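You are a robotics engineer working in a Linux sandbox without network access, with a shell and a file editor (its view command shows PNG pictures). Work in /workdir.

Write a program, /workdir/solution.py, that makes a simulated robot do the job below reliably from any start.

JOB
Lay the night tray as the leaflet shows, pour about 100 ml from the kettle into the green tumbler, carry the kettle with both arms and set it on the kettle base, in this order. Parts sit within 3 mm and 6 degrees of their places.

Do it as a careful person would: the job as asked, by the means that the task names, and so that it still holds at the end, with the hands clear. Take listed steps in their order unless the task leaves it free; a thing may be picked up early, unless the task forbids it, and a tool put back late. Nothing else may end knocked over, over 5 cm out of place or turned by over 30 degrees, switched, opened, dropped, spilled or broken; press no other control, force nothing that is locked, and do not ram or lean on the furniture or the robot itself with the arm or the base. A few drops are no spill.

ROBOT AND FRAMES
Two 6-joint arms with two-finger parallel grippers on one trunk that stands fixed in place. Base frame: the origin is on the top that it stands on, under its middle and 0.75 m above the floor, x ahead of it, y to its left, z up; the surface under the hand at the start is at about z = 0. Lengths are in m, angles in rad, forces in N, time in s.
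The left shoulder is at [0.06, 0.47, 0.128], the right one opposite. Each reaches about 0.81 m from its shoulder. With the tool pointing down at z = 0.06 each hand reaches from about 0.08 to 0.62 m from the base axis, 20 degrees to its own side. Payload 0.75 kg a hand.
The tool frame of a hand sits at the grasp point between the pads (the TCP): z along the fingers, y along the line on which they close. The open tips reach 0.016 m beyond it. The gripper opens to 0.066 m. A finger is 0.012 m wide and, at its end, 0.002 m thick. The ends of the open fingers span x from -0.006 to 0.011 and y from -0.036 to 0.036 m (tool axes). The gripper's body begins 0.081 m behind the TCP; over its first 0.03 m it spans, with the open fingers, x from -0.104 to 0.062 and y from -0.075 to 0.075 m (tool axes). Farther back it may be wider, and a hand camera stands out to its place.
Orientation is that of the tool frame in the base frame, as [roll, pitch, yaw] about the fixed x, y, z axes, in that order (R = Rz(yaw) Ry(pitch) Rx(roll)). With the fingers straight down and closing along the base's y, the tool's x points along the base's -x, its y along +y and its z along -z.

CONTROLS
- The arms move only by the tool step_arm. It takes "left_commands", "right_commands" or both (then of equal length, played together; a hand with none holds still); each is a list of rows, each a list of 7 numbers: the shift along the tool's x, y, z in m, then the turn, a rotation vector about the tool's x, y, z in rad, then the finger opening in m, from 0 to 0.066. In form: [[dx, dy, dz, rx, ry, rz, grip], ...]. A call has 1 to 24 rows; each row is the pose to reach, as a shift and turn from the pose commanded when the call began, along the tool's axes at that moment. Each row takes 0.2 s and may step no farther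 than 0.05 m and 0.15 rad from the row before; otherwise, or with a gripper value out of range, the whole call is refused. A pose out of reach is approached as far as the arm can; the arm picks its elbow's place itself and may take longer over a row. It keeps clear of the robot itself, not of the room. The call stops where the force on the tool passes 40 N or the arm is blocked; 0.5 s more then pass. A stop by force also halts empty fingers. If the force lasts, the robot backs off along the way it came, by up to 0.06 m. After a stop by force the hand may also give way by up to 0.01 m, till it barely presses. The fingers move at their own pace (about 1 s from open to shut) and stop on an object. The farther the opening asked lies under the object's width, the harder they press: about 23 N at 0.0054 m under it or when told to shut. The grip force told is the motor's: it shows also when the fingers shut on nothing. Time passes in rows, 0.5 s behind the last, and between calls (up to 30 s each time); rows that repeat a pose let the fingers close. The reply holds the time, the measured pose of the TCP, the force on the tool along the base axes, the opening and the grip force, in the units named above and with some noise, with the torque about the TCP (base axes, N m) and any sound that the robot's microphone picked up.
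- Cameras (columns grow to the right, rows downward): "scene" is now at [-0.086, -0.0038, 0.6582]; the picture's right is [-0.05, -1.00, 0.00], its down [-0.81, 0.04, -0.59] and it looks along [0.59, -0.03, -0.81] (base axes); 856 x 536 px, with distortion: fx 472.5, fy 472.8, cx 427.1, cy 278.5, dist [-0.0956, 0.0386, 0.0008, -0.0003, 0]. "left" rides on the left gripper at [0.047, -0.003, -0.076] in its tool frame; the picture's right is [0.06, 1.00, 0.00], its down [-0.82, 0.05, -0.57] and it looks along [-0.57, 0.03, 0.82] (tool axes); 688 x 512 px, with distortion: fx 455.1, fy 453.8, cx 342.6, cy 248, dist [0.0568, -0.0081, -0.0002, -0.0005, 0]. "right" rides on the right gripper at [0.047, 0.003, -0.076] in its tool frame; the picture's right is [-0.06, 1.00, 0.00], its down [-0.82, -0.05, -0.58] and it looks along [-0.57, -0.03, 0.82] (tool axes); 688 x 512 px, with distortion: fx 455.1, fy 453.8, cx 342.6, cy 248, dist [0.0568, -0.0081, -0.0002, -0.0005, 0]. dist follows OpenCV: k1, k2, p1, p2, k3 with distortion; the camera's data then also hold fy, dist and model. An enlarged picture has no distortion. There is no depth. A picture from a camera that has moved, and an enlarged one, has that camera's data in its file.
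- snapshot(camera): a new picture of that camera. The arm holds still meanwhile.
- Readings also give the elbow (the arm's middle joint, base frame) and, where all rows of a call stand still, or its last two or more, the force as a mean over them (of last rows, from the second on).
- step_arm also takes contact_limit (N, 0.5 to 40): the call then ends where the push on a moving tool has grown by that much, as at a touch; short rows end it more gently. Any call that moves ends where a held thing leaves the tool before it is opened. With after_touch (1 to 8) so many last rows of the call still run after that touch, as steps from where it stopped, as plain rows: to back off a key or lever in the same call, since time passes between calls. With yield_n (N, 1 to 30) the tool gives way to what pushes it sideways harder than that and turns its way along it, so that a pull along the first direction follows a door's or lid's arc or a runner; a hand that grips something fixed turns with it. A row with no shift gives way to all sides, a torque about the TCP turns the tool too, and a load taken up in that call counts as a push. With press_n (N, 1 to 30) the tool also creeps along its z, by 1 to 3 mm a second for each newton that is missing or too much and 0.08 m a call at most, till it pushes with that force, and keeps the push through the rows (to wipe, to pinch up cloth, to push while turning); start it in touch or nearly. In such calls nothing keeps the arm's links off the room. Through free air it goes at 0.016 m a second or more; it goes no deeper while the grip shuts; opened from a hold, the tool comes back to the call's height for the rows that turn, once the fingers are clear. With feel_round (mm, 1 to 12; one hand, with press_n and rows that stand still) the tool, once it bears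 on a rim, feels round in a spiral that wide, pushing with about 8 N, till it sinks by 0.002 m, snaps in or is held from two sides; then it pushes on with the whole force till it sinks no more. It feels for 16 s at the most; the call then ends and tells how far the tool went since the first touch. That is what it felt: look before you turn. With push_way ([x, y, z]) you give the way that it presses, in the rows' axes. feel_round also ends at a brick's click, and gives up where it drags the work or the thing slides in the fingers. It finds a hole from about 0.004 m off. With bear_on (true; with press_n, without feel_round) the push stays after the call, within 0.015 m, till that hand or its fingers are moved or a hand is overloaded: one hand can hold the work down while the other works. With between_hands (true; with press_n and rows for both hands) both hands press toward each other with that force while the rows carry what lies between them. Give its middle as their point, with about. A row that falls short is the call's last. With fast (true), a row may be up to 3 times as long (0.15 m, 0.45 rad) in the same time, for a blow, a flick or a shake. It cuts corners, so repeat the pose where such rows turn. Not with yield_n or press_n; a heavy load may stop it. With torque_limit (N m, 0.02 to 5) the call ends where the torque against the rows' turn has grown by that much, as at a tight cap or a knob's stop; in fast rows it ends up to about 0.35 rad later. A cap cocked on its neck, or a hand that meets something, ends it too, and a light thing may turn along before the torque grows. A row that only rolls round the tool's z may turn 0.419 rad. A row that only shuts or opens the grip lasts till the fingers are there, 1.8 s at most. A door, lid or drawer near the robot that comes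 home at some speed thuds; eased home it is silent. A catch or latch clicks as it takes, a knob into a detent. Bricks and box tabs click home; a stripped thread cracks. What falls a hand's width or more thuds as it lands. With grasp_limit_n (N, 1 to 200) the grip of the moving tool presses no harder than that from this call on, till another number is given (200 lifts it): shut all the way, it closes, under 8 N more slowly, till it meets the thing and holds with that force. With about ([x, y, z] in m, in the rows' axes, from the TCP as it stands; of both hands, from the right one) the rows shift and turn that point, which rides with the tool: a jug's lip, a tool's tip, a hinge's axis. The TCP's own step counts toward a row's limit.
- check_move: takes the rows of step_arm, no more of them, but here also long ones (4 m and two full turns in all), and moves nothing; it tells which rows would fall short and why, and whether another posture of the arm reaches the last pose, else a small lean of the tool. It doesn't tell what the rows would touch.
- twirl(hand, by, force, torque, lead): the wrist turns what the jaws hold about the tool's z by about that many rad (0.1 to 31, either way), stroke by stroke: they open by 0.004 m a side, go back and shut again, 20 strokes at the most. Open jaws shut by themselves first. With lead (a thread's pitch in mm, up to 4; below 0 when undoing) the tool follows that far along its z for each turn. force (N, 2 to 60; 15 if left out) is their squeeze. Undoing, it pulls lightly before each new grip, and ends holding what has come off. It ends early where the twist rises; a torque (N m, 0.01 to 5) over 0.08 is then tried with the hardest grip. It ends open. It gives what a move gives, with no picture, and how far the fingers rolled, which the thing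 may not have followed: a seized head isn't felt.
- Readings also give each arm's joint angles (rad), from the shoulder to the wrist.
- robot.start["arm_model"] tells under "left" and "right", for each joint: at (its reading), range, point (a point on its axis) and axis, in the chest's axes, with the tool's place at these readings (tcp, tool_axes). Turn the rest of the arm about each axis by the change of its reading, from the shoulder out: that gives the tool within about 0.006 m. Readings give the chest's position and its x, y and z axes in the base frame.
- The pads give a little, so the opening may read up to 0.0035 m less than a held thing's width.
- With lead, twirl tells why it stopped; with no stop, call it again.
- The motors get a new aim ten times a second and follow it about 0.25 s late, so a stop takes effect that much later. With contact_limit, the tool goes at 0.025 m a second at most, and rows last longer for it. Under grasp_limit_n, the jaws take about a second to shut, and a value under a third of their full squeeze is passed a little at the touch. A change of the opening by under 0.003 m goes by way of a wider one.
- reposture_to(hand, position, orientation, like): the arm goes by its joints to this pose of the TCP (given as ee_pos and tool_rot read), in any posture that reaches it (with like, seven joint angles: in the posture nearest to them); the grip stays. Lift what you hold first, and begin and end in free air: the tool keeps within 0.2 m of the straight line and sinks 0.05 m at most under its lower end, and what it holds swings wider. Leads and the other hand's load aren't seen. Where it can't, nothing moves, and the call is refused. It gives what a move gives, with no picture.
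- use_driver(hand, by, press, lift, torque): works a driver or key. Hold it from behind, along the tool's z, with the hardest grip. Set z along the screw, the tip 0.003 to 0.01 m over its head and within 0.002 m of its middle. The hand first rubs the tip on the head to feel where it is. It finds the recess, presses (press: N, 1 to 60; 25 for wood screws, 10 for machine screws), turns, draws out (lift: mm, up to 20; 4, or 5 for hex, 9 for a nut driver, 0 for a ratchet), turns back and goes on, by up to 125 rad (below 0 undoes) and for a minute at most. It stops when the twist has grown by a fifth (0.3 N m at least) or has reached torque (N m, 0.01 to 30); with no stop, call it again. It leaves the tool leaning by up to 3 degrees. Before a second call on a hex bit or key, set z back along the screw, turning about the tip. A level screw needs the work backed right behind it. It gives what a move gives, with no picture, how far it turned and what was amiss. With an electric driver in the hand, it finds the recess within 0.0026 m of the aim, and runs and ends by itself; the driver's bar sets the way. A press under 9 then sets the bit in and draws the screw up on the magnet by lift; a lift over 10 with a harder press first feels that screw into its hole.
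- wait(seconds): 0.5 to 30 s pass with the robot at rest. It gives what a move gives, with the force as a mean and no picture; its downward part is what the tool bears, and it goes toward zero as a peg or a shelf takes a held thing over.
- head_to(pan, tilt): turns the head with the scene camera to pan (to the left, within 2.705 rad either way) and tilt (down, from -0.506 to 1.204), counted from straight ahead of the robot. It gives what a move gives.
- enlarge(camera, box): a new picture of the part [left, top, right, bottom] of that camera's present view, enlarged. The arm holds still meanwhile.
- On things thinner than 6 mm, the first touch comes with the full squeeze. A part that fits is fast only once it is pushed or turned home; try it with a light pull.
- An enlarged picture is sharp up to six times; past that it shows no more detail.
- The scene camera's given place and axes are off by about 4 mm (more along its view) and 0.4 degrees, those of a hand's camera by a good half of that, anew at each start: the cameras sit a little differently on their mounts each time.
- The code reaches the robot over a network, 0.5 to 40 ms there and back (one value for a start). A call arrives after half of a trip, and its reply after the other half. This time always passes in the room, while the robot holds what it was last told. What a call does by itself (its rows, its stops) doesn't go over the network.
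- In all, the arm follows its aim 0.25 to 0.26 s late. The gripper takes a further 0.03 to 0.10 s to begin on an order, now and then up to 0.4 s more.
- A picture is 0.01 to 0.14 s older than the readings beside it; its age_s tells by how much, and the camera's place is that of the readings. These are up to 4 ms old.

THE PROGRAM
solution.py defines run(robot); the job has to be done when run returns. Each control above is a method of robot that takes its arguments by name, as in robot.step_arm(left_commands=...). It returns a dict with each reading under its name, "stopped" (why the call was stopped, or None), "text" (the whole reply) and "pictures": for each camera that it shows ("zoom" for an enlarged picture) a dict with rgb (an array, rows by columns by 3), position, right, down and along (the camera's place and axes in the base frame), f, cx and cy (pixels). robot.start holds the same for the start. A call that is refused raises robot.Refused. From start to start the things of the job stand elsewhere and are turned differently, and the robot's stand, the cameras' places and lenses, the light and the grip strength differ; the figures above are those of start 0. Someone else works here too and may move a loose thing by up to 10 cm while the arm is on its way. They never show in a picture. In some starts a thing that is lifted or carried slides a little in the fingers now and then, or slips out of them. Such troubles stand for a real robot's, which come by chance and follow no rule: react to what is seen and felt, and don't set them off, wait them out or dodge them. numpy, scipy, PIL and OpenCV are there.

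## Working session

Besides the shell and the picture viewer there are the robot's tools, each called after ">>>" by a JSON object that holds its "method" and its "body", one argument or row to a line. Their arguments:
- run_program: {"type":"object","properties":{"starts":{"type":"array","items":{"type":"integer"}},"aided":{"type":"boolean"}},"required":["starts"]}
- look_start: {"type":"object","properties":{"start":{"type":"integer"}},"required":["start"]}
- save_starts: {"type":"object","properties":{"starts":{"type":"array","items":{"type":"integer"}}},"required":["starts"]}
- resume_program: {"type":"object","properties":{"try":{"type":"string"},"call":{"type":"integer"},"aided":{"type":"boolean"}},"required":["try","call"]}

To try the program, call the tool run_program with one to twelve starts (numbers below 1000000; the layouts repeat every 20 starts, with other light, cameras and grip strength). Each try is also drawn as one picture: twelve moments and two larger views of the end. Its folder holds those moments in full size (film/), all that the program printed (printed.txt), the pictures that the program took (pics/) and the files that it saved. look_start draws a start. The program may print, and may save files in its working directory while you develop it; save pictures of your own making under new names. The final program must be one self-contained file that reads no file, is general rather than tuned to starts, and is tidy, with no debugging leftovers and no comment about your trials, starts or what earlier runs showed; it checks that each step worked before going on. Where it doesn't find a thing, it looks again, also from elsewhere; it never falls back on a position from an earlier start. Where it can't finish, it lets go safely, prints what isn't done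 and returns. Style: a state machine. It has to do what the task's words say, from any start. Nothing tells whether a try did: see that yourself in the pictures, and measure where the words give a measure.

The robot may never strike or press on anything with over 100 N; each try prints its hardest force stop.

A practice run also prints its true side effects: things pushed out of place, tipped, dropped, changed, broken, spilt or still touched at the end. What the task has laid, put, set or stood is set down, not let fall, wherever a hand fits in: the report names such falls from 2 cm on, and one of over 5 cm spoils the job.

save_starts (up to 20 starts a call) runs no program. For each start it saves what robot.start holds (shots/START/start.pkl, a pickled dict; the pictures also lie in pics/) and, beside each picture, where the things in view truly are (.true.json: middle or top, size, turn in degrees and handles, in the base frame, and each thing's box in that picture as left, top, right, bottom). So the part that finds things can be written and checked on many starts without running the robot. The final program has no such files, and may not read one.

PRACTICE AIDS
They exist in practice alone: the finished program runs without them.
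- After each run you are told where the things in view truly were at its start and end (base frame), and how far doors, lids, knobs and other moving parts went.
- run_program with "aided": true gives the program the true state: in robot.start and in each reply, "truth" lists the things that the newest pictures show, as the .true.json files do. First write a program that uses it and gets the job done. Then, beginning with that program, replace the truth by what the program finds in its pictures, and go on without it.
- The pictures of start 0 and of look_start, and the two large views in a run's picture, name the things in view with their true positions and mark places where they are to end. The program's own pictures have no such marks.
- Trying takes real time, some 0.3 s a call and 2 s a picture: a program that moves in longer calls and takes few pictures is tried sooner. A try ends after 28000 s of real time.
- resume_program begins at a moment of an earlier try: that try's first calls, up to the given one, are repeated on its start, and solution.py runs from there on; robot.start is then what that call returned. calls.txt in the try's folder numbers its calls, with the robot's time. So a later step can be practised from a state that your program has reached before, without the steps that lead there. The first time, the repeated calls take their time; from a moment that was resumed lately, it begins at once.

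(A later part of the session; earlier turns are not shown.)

```bash
cd /workdir; ls runs/027_start159/pics | grep png | tr '\n' ' '; echo; awk '{printf "%s:%s:%s ", $1,$2,$4}' runs/027_start159/calls.txt | cut -c5000-; cat src/e_things.py
```

```text
000_left.png 000_right.png 000_scene.png 004_scene.png 005_zoom.png 006_zoom.png 007_scene.png 008_zoom.png 009_zoom.png 010_zoom.png 011_zoom.png 012_zoom.png 014_zoom.png 015_zoom.png 017_zoom.png 021_left.png 028_left.png 033_left.png 037_left.png 042_left.png 050_left.png 054_scene.png 055_zoom.png 059_right.png 065_right.png 071_right.png 077_right.png 082_right.png 089_right.png 092_scene.png 093_zoom.png 094_zoom.png 096_right.png 100_right.png 104_right.png 105_zoom.png 111_right.png 112_zoom.png 114_right.png 115_zoom.png 122_right.png 123_zoom.png 130_scene.png 131_zoom.png 132_zoom.png 134_right.png 137_right.png 142_right.png 143_zoom.png 147_right.png 148_zoom.png 158_scene.png 159_zoom.png 160_zoom.png 163_right.png 169_right.png 173_right.png 174_zoom.png 183_right.png 184_zoom.png 186_right.png 187_zoom.png 190_right.png 191_zoom.png 199_scene.png 200_zoom.png 201_zoom.png 204_left.png 207_left.png 212_left.png 213_zoom.png 219_left.png 220_zoom.png 222_left.png 223_zoom.png 232_left.png 233_zoom.png 240_scene.png 241_zoom.png 242_zoom.png 245_right.png 248_right.png 252_right.png 253_zoom.png 259_right.png 260_zoom.png 266_right.png 267_zoom.png 274_scene.png 275_zoom.png 276_zoom.png 279_left.png 282_left.png 286_left.png 287_zoom.png 292_left.png 293_zoom.png 301_left.png 302_zoom.png 307_scene.png 308_zoom.png 309_zoom.png 313_left.png 314_right.png 315_zoom.png 323_left.png 324_right.png 325_zoom.png 332_left.png 333_right.png 334_zoom.png 335_zoom.png 346_left.png 347_right.png 348_zoom.png 349_zoom.png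 350_zoom.png 352_zoom.png 354_zoom.png 356_zoom.png 358_zoom.png 360_zoom.png 362_zoom.png 364_zoom.png 366_zoom.png 368_zoom.png 370_zoom.png 372_zoom.png 374_zoom.png 376_zoom.png 378_zoom.png 380_zoom.png 383_zoom.png 385_zoom.png 387_zoom.png 389_zoom.png 391_zoom.png 393_zoom.png 395_zoom.png 398_left.png 399_right.png 400_zoom.png 401_left.png 402_right.png 403_zoom.png 405_left.png 406_right.png 407_zoom.png 408_left.png 409_right.png 410_zoom.png 415_zoom.png 417_zoom.png 419_zoom.png 421_zoom.png 423_zoom.png 426_zoom.png 428_zoom.png 430_zoom.png 432_zoom.png 434_zoom.png 436_zoom.png 438_zoom.png 440_zoom.png 442_zoom.png 443_zoom.png 446_zoom.png 448_zoom.png 450_zoom.png 452_zoom.png 454_zoom.png 456_zoom.png 459_zoom.png 461_zoom.png 464_zoom.png 466_zoom.png 468_zoom.png 472_zoom.png 474_zoom.png 478_zoom.png 480_zoom.png 482_zoom.png 484_zoom.png 486_zoom.png 488_zoom.png 490_zoom.png 492_zoom.png 493_zoom.png 495_left.png 496_right.png 497_zoom.png 498_left.png 499_right.png 500_zoom.png 502_left.png 503_right.png 504_zoom.png 505_left.png 506_right.png 507_zoom.png 512_zoom.png 527_left.png 528_right.png 529_zoom.png 536_left.png 537_right.png 538_zoom.png 541_left.png 542_right.png 543_zoom.png 549_left.png 550_right.png 551_zoom.png 556_left.png 557_right.png 558_zoom.png 560_left.png 561_right.png 562_zoom.png 564_left.png 565_right.png 566_zoom.png 572_left.png 573_right.png 574_zoom.png 583_scene.png 584_zoom.png 585_zoom.png 
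e 280:460.9:step_arm 281:463.2:step_arm 282:464.3:step_arm 283:466.1:step_arm 284:467.8:step_arm 285:468.8:wait 286:468.8:snapshot 287:468.8:snapshot 288:468.8:enlarge 289:470.1:step_arm 290:470.8:step_arm 291:471.5:step_arm 292:472.5:step_arm 293:473.4:step_arm 294:474.1:step_arm 295:474.1:snapshot 296:474.1:snapshot 297:474.2:enlarge 298:474.3:enlarge 299:475.9:step_arm 300:477.6:step_arm 301:479.9:step_arm 302:482.7:step_arm 303:485.4:step_arm 304:488.0:step_arm 305:489.9:step_arm 306:491.5:step_arm 307:492.9:step_arm 308:492.9:snapshot 309:492.9:snapshot 310:492.9:enlarge 311:493.0:enlarge 312:493.1:enlarge 313:494.2:step_arm 314:494.2:enlarge 315:496.0:wait 316:496.0:enlarge 317:497.4:step_arm 318:497.4:enlarge 319:499.1:wait 320:499.1:enlarge 321:500.8:step_arm 322:500.8:enlarge 323:502.5:wait 324:502.5:enlarge 325:503.9:step_arm 326:503.9:enlarge 327:505.6:wait 328:505.7:enlarge 329:506.8:step_arm 330:506.8:enlarge 331:508.6:wait 332:508.6:enlarge 333:509.8:step_arm 334:509.8:enlarge 335:511.6:wait 336:511.6:enlarge 337:512.9:step_arm 338:513.0:enlarge 339:514.7:wait 340:514.7:enlarge 341:516.0:step_arm 342:516.1:enlarge 343:517.8:wait 344:517.8:enlarge 345:519.2:step_arm 346:519.2:enlarge 347:520.9:wait 348:520.9:enlarge 349:522.1:step_arm 350:522.1:enlarge 351:523.8:wait 352:523.8:enlarge 353:525.2:step_arm 354:525.2:enlarge 355:526.9:wait 356:527.0:enlarge 357:528.1:step_arm 358:529.2:wait 359:529.2:snapshot 360:529.2:snapshot 361:529.2:enlarge 362:529.3:snapshot 363:529.4:snapshot 364:529.4:enlarge 365:532.4:step_arm 366:532.4:snapshot 367:532.4:snapshot 368:532.5:enlarge 369:532.5:snapshot 370:532.5:snapshot 371:532.6:enlarge 372:534.9:step_arm 373:535.6:step_arm 374:536.4:step_arm 375:538.9:wait 376:538.9:enlarge 377:539.8:step_arm 378:539.8:enlarge 379:541.0:step_arm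 380:541.0:enlarge 381:542.7:wait 382:542.7:enlarge 383:543.9:step_arm 384:543.9:enlarge 385:545.6:wait 386:545.7:enlarge 387:546.9:step_arm 388:546.9:enlarge 389:548.7:wait 390:548.7:enlarge 391:549.9:step_arm 392:549.9:enlarge 393:551.6:wait 394:551.6:enlarge 395:552.8:step_arm 396:552.8:enlarge 397:554.5:wait 398:554.5:enlarge 399:555.5:step_arm 400:555.5:enlarge 401:557.2:wait 402:557.2:enlarge 403:557.3:enlarge 404:558.1:step_arm 405:559.4:wait 406:559.5:enlarge 407:560.8:wait 408:560.8:enlarge 409:562.1:wait 410:562.1:enlarge 411:563.5:wait 412:563.5:enlarge 413:564.8:wait 414:564.8:enlarge 415:566.2:wait 416:566.2:enlarge 417:566.9:step_arm 418:568.2:wait 419:568.2:enlarge 420:569.6:wait 421:569.6:enlarge 422:570.3:step_arm 423:571.6:wait 424:571.6:enlarge 425:573.0:wait 426:573.0:enlarge 427:574.3:wait 428:574.3:enlarge 429:575.1:step_arm 430:576.4:wait 431:576.4:enlarge 432:577.7:wait 433:577.7:enlarge 434:579.3:step_arm 435:580.0:step_arm 436:582.5:wait 437:582.5:enlarge 438:583.3:step_arm 439:583.3:enlarge 440:584.3:step_arm 441:584.3:enlarge 442:586.0:wait 443:586.0:enlarge 444:587.0:step_arm 445:587.0:enlarge 446:588.7:wait 447:588.7:enlarge 448:589.8:step_arm 449:589.8:enlarge 450:591.5:wait 451:591.5:enlarge 452:591.6:enlarge 453:592.7:wait 454:592.7:snapshot 455:592.7:snapshot 456:592.7:enlarge 457:592.8:snapshot 458:592.8:snapshot 459:592.9:enlarge 460:594.8:step_arm 461:594.8:snapshot 462:594.8:snapshot 463:594.8:enlarge 464:594.9:snapshot 465:594.9:snapshot 466:594.9:enlarge 467:598.5:step_arm 468:599.3:step_arm 469:600.0:step_arm 470:602.5:wait 471:602.5:enlarge 472:603.9:step_arm 473:605.4:step_arm 474:607.1:step_arm 475:609.2:step_arm 476:611.2:step_arm 477:612.7:step_arm 478:614.3:step_arm 479:615.9:step_arm 480:617.2:step_arm 481:618.6:step_arm 482:620.3:step_arm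 483:622.7:step_arm 484:625.8:step_arm 485:625.8:snapshot 486:625.9:snapshot 487:625.9:enlarge 488:628.5:step_arm 489:631.0:step_arm 490:633.1:step_arm 491:634.6:step_arm 492:636.1:step_arm 493:637.0:step_arm 494:637.0:snapshot 495:637.0:snapshot 496:637.0:enlarge 497:638.0:step_arm 498:638.0:snapshot 499:638.1:snapshot 500:638.1:enlarge 501:639.1:step_arm 502:639.8:step_arm 503:640.5:step_arm 504:641.4:step_arm 505:642.4:step_arm 506:642.4:snapshot 507:642.4:snapshot 508:642.4:enlarge 509:643.8:step_arm 510:644.5:step_arm 511:645.5:step_arm 512:646.4:step_arm 513:646.4:snapshot 514:646.4:snapshot 515:646.4:enlarge 516:647.4:step_arm 517:647.5:snapshot 518:647.5:snapshot 519:647.5:enlarge 520:648.5:step_arm 521:648.5:snapshot 522:648.5:snapshot 523:648.5:enlarge 524:649.6:step_arm 525:650.4:step_arm 526:651.2:step_arm 527:651.9:step_arm 528:652.6:step_arm 529:652.6:snapshot 530:652.6:snapshot 531:652.7:enlarge 532:655.2:step_arm 533:656.2:wait 534:658.3:step_arm 535:660.0:step_arm 536:664.8:step_arm 537:669.1:step_arm 538:673.5:step_arm 539:673.5:snapshot 540:673.5:enlarge 541:673.9:enlarge 
# ---------------------------------------------------------------------------------- the things

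RACK = shift(mm(85, 40, 8))


def yaws(last, step, first=0):
    return spin(Z, np.arange(first, last, step) * DEG)


def combined(first, second):
    return (np.array(first)[:, None] @ np.array(second)[None]).reshape(-1, 4, 4)


def grasp(height, pitch, yaw, aside=0):
    """A tool pose in a part's frame: from above, closing along y, and pitched about that line."""
    return spin(Z, yaw * DEG) @ frame(mm(aside, 0, height), -Z, Y) @ spin(Y, pitch * DEG)


class Thing:
    """Something to be found; its stances are the ways it may be turned.

    Its coats are (lowest height in mm, tint, spread), from the bottom up. A tint is log(red / green),
    log(blue / green) and log(green), counted from the desk's."""

    looseness = ([0.006, 0.006, 0.001], [0.002, 0.002, 0.06])  # how far a fit may move and turn it

    def __init__(self, name, shape, solids, coats, stances, is_flat=False):
        self.name, self.shape, self.body, self.stances, self.is_flat = name, shape, solids, stances, is_flat
        self.coat_heights, self.tints, self.spreads = map(np.array, zip(*coats))
        self.points = np.vstack([solid.points(0.02) for solid in solids])
        self.pose = None

    def solids(self):
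        return [] if self.pose is None else [solid.at(self.pose) for solid in self.body]

    def middle(self):
        return placed(self.pose, self.shape.middle)

    def likeness(self, tints, coat):
        return np.exp(-0.5 * norm((tints - self.tints[coat]) / self.spreads[coat]) ** 2)

    def resting(self, spot, stances):
        """Poses on the desk with the middle over a spot."""
        return shift((spot - placed(stances, self.shape.middle)) * [1, 1, 0]) @ stances


class Part(Thing):
    """A thing that belongs on the tray.

    place: its pose on the tray; turns: the turns that leave it the same; grasps: (cost, tool pose);
    tip: the rotation vector that lowers one corner into its recess."""

    def __init__(self, name, shape, solid, coats, stances, place, turns, grasps, tip):
        super().__init__(name, shape, [solid], coats, stances)
        self.place, self.turns, self.tip = shift(mm(*place)), turns, np.array(tip) * DEG
        self.grasp_costs, self.grasps = map(np.array, zip(*grasps))
        self.is_round, self.can_stand = solid.is_round, solid.high[1] > 0.005
        self.looseness = ([0.004, 0.004, 0.0005], 0.05) if self.can_stand else ([0.004, 0.004, 1e-5], 0.02)

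    def resting(self, spot, stances):
        """Poses with the middle over a spot and the lowest point at the spot's height."""
        poses = super().resting(spot, stances)
        poses[:, 2, 3] += spot[2] - placed(poses, self.shape.points)[..., 2].min(1)
        return poses

    def either_way(self, pose):
        """The pose, and for a part that does not stand upright also the one with its ends changed over."""
        axis = Z if abs(pose[2, 2]) < 0.6 else pose[:3, 0]
        turns = spin(axis, np.arange(2 if pose[2, 2] < 0.6 else 1) * math.pi)
        return about(placed(pose, self.shape.middle), turns) @ pose

    def width(self, grasp):
        """What the fingers close on."""
        return norm(2 * self.body[0].high[:2] * grasp[..., :2, 1])

    def opening(self, grasp):
        return np.minimum(self.width(grasp) + 0.017, OPEN)

    def distrust(self, grasp):
        """Makes a grasp that has led to trouble dearer than its like."""
        self.grasp_costs = self.grasp_costs + is_near(self.grasps, grasp, 0.01, 8 * DEG)

    def only(self, chosen, pose):
        """This part at a pose, with only the chosen grasps."""
        part = copy.copy(self)
        part.pose, part.grasps, part.grasp_costs = pose, self.grasps[chosen], self.grasp_costs[chosen]
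        return part

    def ways_in(self, seat):
        """For each corner, poses that lead into a recess: tipped above it, that corner dipped in, then against
        the walls, upright, and pressed home."""
        ways = []
        for tip in self.tip * [(1, 1, 0), (-1, -1, 0), (1, -1, 0), (-1, 1, 0)]:
            toward = unit(np.cross(tip, Z)) if self.is_round else np.sign(np.cross(tip, Z))
            tipped, upright = about(toward * self.body[0].high, spin(tip)), np.eye(4)
            steps = (-2.5, 18, tipped), (-2.5, 6.3, tipped), (2, 6.3, tipped), (1.6, 4, upright), (0.6, -2.5, upright)
            ways.append([seat @ shift((aside * toward + rise * Z) * MM) @ pose for aside, rise, pose in steps])
        return np.array(ways)

    @staticmethod
    def wiggle(seat):
        """Poses that work a part home which has caught in its recess."""
        steps = [(0.002 * way, angle) for way in circle(4) for angle in (2.5, 2.5, -2.5, -2.5)] + [(0 * X, 0)]
        return np.array([seat @ shift(aside - 0.001 * Z) @ spin(Z, angle * DEG) for aside, angle in steps])


def is_near(pose, other, distance=0.0027, angle=5.5 * DEG):
    way = untwist(inverse(other) @ pose)
    return (norm(way[..., :3]) < distance) & (norm(way[..., 3:]) < angle)


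def pitched(height, pitches, cost=0.0, yaw=0):
    """Grasps at one height, pitched either way."""
    return [(cost, grasp(height, pitch, yaw)) for pitch in sorted({*pitches, *-np.array(pitches)})]


def make_things():
    """The leaflet, the board, the tray, the kettle, and the parts in the leaflet's order."""
    level = [np.eye(4)]
    leaning = level + [spin(way, angle * DEG) for angle, count in ((11, 6), (22, 10)) for way in circle(count)]
    fallen, inverted = [spin(Y, math.pi / 2)], [spin(Y, math.pi)]
    round_stances = np.concatenate([leaning, combined(yaws(360, 15), fallen), inverted])
    tin_stances = np.concatenate([combined(leaning + inverted, yaws(90, 10)), combined(yaws(360, 10), fallen)])
    rocked = level + [spin(axis, sign * angle * DEG) for axis, angle in ((X, 18), (Y, 11)) for sign in (-1, 1)]
    holder_stances = np.concatenate([combined(yaws(180, 9), rocked + inverted),
                                     combined(yaws(360, 10), [spin(X, math.pi / 2)] + fallen)])
    steep, flat = range(0, 61, 10), range(45, 151, 15)
    card_grasps = [pair for yaw in (0, 180)
                   for pair in pitched(46, steep[:4], 0.8, yaw) + pitched(46, range(40, 71, 10), 0, yaw)]
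    card_grasps += [(1.5, grasp(46, side * pitch, yaw, 24 * side))
                    for yaw in (0, 180) for side in (-1, 1) for pitch in range(20, 71, 10)]
    leaves = [block(420, 60, 0, 301, y=30).at(shift(mm(0, -98, 0)) @ spin(X, -28.4 * DEG)),
              block(420, 76, 0, 240, y=58)]
    kettle_solids = [drum(84, 0, 85), drum(76, 85, 130), drum(68, 130, 170), drum(58, 170, 201),
                     block(30, 30, 150, 185, x=-63), block(75, 40, 165, 205, x=85), block(30, 36, 30, 180, x=118)]
    honey = (0.3, -0.7, -0.25), (0.11, 0.3, 0.45)
    return [
        Thing("leaflet", LEAFLET_SHAPE, leaves, [(0, (-0.11, 0.22, 0.85), (0.06, 0.08, 0.3))], yaws(-50, 4, -130)),
        Thing("board", BOARD_SHAPE, [block(270, 150, 0, 8), block(84, 18, 0, 22, 85, 40)],
              [(0, (-0.38, 0.41, 0.4), (0.08, 0.08, 0.4))], yaws(0, 4, -180), True),
        Thing("tray", TRAY_SHAPE, [block(250, 120, 0, 15)], [(0, (0.07, -0.2, 0.67), (0.06, 0.09, 0.3))],
              yaws(360, 4), True),
        Thing("kettle", KETTLE_SHAPE, kettle_solids, [(0, (-0.03, 0.0, -1.2), (0.12, 0.25, 0.6))], yaws(360, 10)),
        Part("card holder", HOLDER_SHAPE, block(60, 24, 0, 30), [(0, (0.33, -0.1, -0.35), (0.11, 0.18, 0.6))],
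             holder_stances, (50, -35, 5), yaws(360, 180),
             pitched(30, steep[:5]) + pitched(20, flat, 0.3) + pitched(17, flat, 1.0, 90), (-9, 4, 0)),
        Part("card", CARD_SHAPE, block(70, 2, 0, 60), [(0, (-0.15, 0.27, 0.45), (0.05, 0.07, 0.35))],
             yaws(-30, 5, -150), (50, -35, 18.6), yaws(360, 360), card_grasps, (0, 0, 0)),
        Part("tin", TIN_SHAPE, block(45, 45, 0, 62),
             [(0, (0.02, -0.75, 0.2), (0.07, 0.22, 0.5)), (52, (-0.12, 0.24, 0.85), (0.06, 0.12, 0.45))],
             tin_stances, (8, 24, 5), yaws(360, 90),
             pitched(46, steep) + pitched(34, flat, 0.2) + pitched(17, flat[1:6], 1.0), (-5, 5, 0)),
        Part("honey jar", JAR_SHAPE, drum(20, 0, 45), [(0, *honey), (36, (0.04, -0.45, 0.6), (0.07, 0.16, 0.5))],
             round_stances, (85, 26, 5), yaws(360, 15),
             pitched(34, steep) + pitched(25, flat, 0.3) + pitched(14, flat[2:5], 1.0), (0, 8, 0)),
        Part("tumbler", TUMBLER_SHAPE, drum(28.5, 0, 110), [(0, (-0.4, -0.12, -0.05), (0.13, 0.17, 0.5))],
             round_stances, (-75, 0, 5), yaws(360, 15),
             pitched(88, steep[:5]) + pitched(62, flat, 0.3) + pitched(28, flat[3:], 0.6), (0, 7, 0))]
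```

View /workdir/v/a159.png

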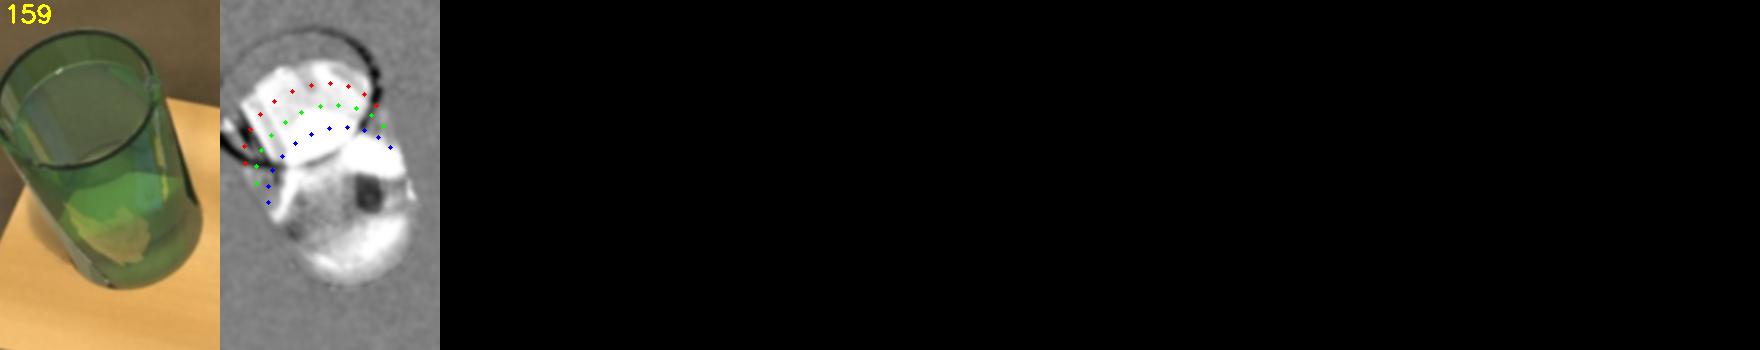

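```bash
cd /workdir; cat > dev/m7.py <<'E'
import cv2,numpy as np,json
run='/workdir/runs/027_start159/pics/'
ns=[395,415,430,442,448,456,464,468,472,474,478,482,486,488,490,492,493,512]
ims=[]
ref=None
for n in ns:
    im=cv2.imread(run+f'{n:03d}_zoom.png');h,w=im.shape[:2]
    im=im[:,w//2-170:w//2+170]
    im=np.clip(im*110./im.mean(),0,255).astype(np.uint8)
    im=cv2.resize(im,None,fx=.8,fy=.8)
    cv2.putText(im,str(n),(4,22),0,.8,(0,255,255),2);ims.append(im)
cv2.imwrite('/workdir/v/b.png',np.vstack([np.hstack(ims[k:k+6]) for k in range(0,18,6)]))
E
python dev/m7.py
```

```text
(no output)
```

View /workdir/v/b.png

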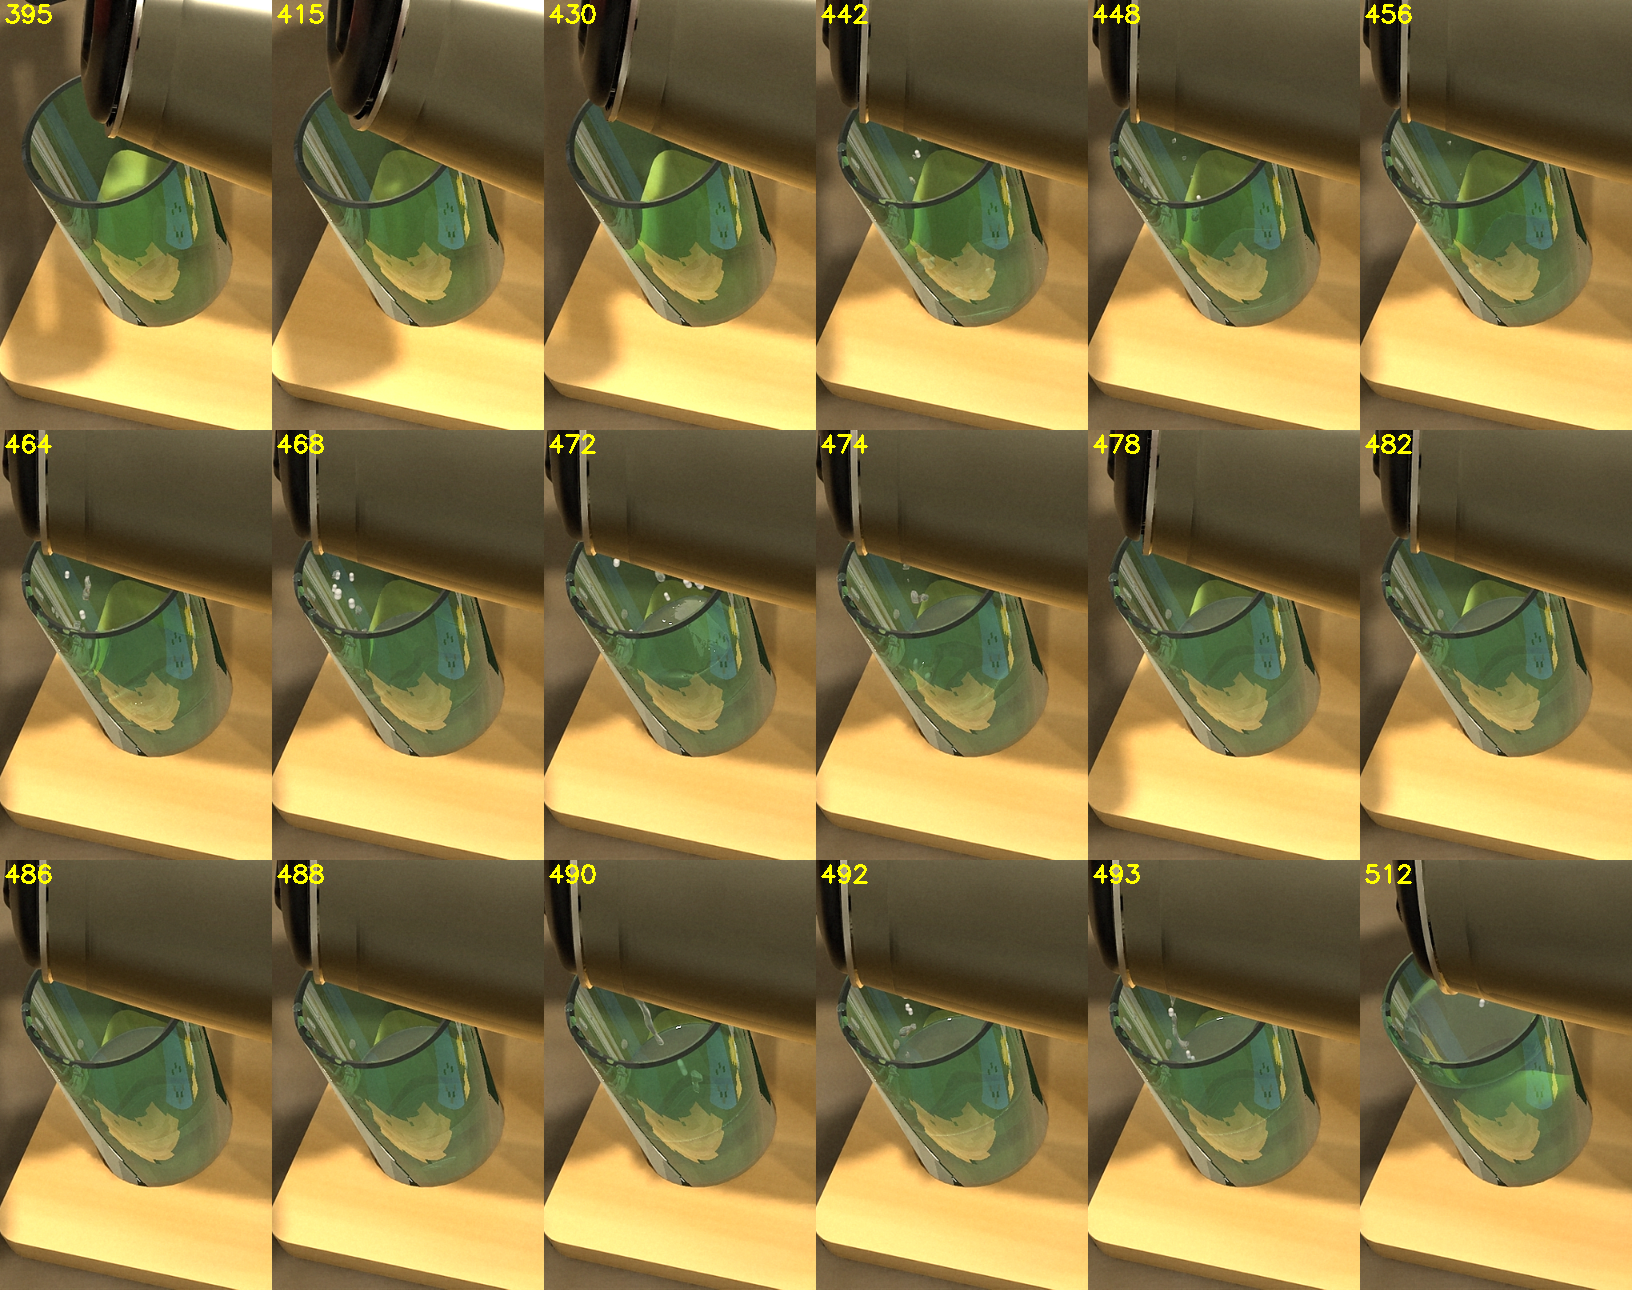

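```bash
cd /workdir; cat > dev/m7.py <<'E'
import cv2,numpy as np,json
run='/workdir/runs/027_start159/pics/'
ns=['348_zoom','400_zoom','407_zoom','497_zoom','504_zoom','529_zoom','346_left','398_left','405_left','495_left','502_left','527_left','347_right','399_right','406_right','496_right','503_right','528_right']
ims=[]
for n in ns:
    im=cv2.imread(run+n+'.png');h,w=im.shape[:2]
    im=np.clip(im*100./im.mean(),0,255).astype(np.uint8)
    im=cv2.resize(im,(620,int(620*h/w)))[:388]
    cv2.putText(im,str(n),(4,22),0,.8,(0,255,255),2);ims.append(im)
cv2.imwrite('/workdir/v/b.png',np.vstack([np.hstack(ims[k:k+3]) for k in range(0,6,3)]+[np.hstack([ims[k] for k in (8,9,10)]),np.hstack([ims[k] for k in (14,15,16)])]))
E
python dev/m7.py; cat runs/027_start159/pics/495_left.json; cat dev/trace.py | head -80
```

```text
{"position": [0.2333, 0.2187, 0.3494], "right": [-0.9443, -0.3274, 0.0353], "down": [-0.255, 0.6591, -0.7074], "along": [0.2083, -0.677, -0.7059], "f": 455.1, "cx": 342.6, "cy": 248.0, "fy": 453.8, "dist": [0.0568, -0.0081, -0.0002, -0.0005, 0], "model": "radial", "age_s": 0.052}

# ======== development wrapper (not part of the final program)
import pickle, time, traceback, os, io, sys
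np.set_printoptions(precision=1, suppress=True, linewidth=200)
RESUME = None
class Proxy:
    def __init__(s, robot): s.robot, s.n, s.start, s.Refused, s.clock, s.truth, s.calls = robot, 0, robot.start, robot.Refused, 0, None, []
    def __getattr__(s, name):
        def call(**kw):
            s.n += 1
            if time.time() - TR['t0'] > TR.get('cap', 80 * 60): raise RuntimeError('watchdog')
            try: r = getattr(s.robot, name)(**kw)
            except s.robot.Refused as e:
                note(f'   REFUSED {name} {e}'); raise
            s.clock = r.get('clock', s.clock); s.truth = r.get('truth', s.truth)
            s.calls.append((s.n, name, kw, {k: v for k, v in r.items() if k != 'pictures'},
                            {a.side: dict(aim=a.aim.copy(), trim=a.trim.copy(), way=a.way.copy(), load=a.load.copy(), told=a.told.copy()) for a in TR['job'].rig.arms} if 'job' in TR else None))
            if r.get('stopped'): note(f"   STOP {r['stopped']}")
            if r.get('sound') or 'thud' in r.get('text', ''): note('   SOUND ' + str(r.get('sound') or r['text'][-200:]))
            return r
        return call
TR = {}
def note(*a):
    with open('trace.txt', 'a') as f: print(f"{TR['px'].n:4d}", *a, file=f)
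class Pk(pickle.Pickler):
    def persistent_id(s, o):
        if isinstance(o, Proxy): return ('robot',)
        if isinstance(o, type) and globals().get(o.__name__) is o and o.__module__ == Job.__module__: return ('class', o.__name__)
        if isinstance(o, Shape): return ('class', next(k for k, v in globals().items() if v is o))
        if isinstance(o, View):
            return ('view', o.file, {k: v for k, v in o.__dict__.items() if k not in ('rgb', 'blurs', 'hidden', 'robot')}, np.packbits(o.hidden), np.packbits(o.robot))
        if isinstance(o, dict) and 'pictures' in o: return ('dict', {k: v for k, v in o.items() if k != 'pictures'})
class Unpk(pickle.Unpickler):
    robot = None
    def persistent_load(s, p):
        if p[0] == 'robot': return s.robot
        if p[0] == 'class': return globals()[p[1]]
        if p[0] == 'dict': return p[1]
        v = View.__new__(View); v.__dict__.update(p[2]); v.blurs = {}
        v.rgb = cv2.imread(p[1])[:, :, ::-1].astype(np.float32); h, w = v.rgb.shape[:2]
        v.hidden, v.robot = (np.unpackbits(m)[:h * w].reshape(h, w).copy() for m in p[3:])
        return v
def dump(o, name):
    os.makedirs('st', exist_ok=True)
    with open(f'st/{name}.pkl', 'wb') as f: Pk(f).dump(o)
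def undump(path, robot=None):
    u = Unpk(open(path, 'rb')); u.robot = robot; return u.load()
def overlay(tag, thing, found, views):
    os.makedirs('ov', exist_ok=True); ims = []
    for k, view in enumerate(views):
        im = np.clip(view.rgb[:, :, ::-1] * min(2.5, 130 / view.rgb.mean()), 0, 255).astype(np.uint8).copy()
        im[view.hidden > 0] = im[view.hidden > 0] * 0.75 + np.uint8([40, 0, 40])
        for u in view.outline(thing.shape, shift(found.state[6 + 3 * k:9 + 3 * k]) @ found.pose)[1]:
            if abs(u).max() < 1e4: cv2.circle(im, (int(u[0] * 16), int(u[1] * 16)), 20, (0, 255, 0), -1, cv2.LINE_AA, 4)
        ims.append(im[:512])
    im = np.hstack(ims); cv2.putText(im, f"{TR['px'].n} {tag} {thing.name} q{found.quality:.2f}", (4, 26), 0, .9, (0, 255, 255), 2)
    cv2.imwrite(f"ov/{TR['px'].n:04d}_{tag}_{thing.name.split()[-1]}.jpg", im)
def off(a, b):
    w = untwist(inverse(a) @ b); return f'{w[:3] * 1e3}mm {w[3:] / DEG}deg'
def install():
    look = Eyes.look
    def look2(s, arm=None, box=None):
        v = look(s, arm, box)
        os.makedirs('vw', exist_ok=True); v.file = os.path.abspath(f"vw/{TR['px'].n:04d}.png")
        cv2.imwrite(v.file, v.rgb[:, :, ::-1].astype(np.uint8), [cv2.IMWRITE_PNG_COMPRESSION, 1]); v.truth = TR['px'].truth; return v
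    Eyes.look = look2
    depth = [0]
    def spy(name, get):
        f = getattr(Eyes, name)
        def g(s, thing, *a, **k):
            before = thing.pose; top = not depth[0]
            if top and name != 'confirm': dump((s, thing, a, k), f"f{TR['px'].n:04d}_{name}_{thing.name.split()[-1]}")
            depth[0] += 1
            try: m = f(s, thing, *a, **k)
            finally: depth[0] -= 1
            if name == 'match': TR['q'] = m.quality
            if top and name == 'confirm':
                if not m and before is not None: note(f'   not confirmed: {thing.name} q{TR["q"]:.2f}')
            elif top:
```

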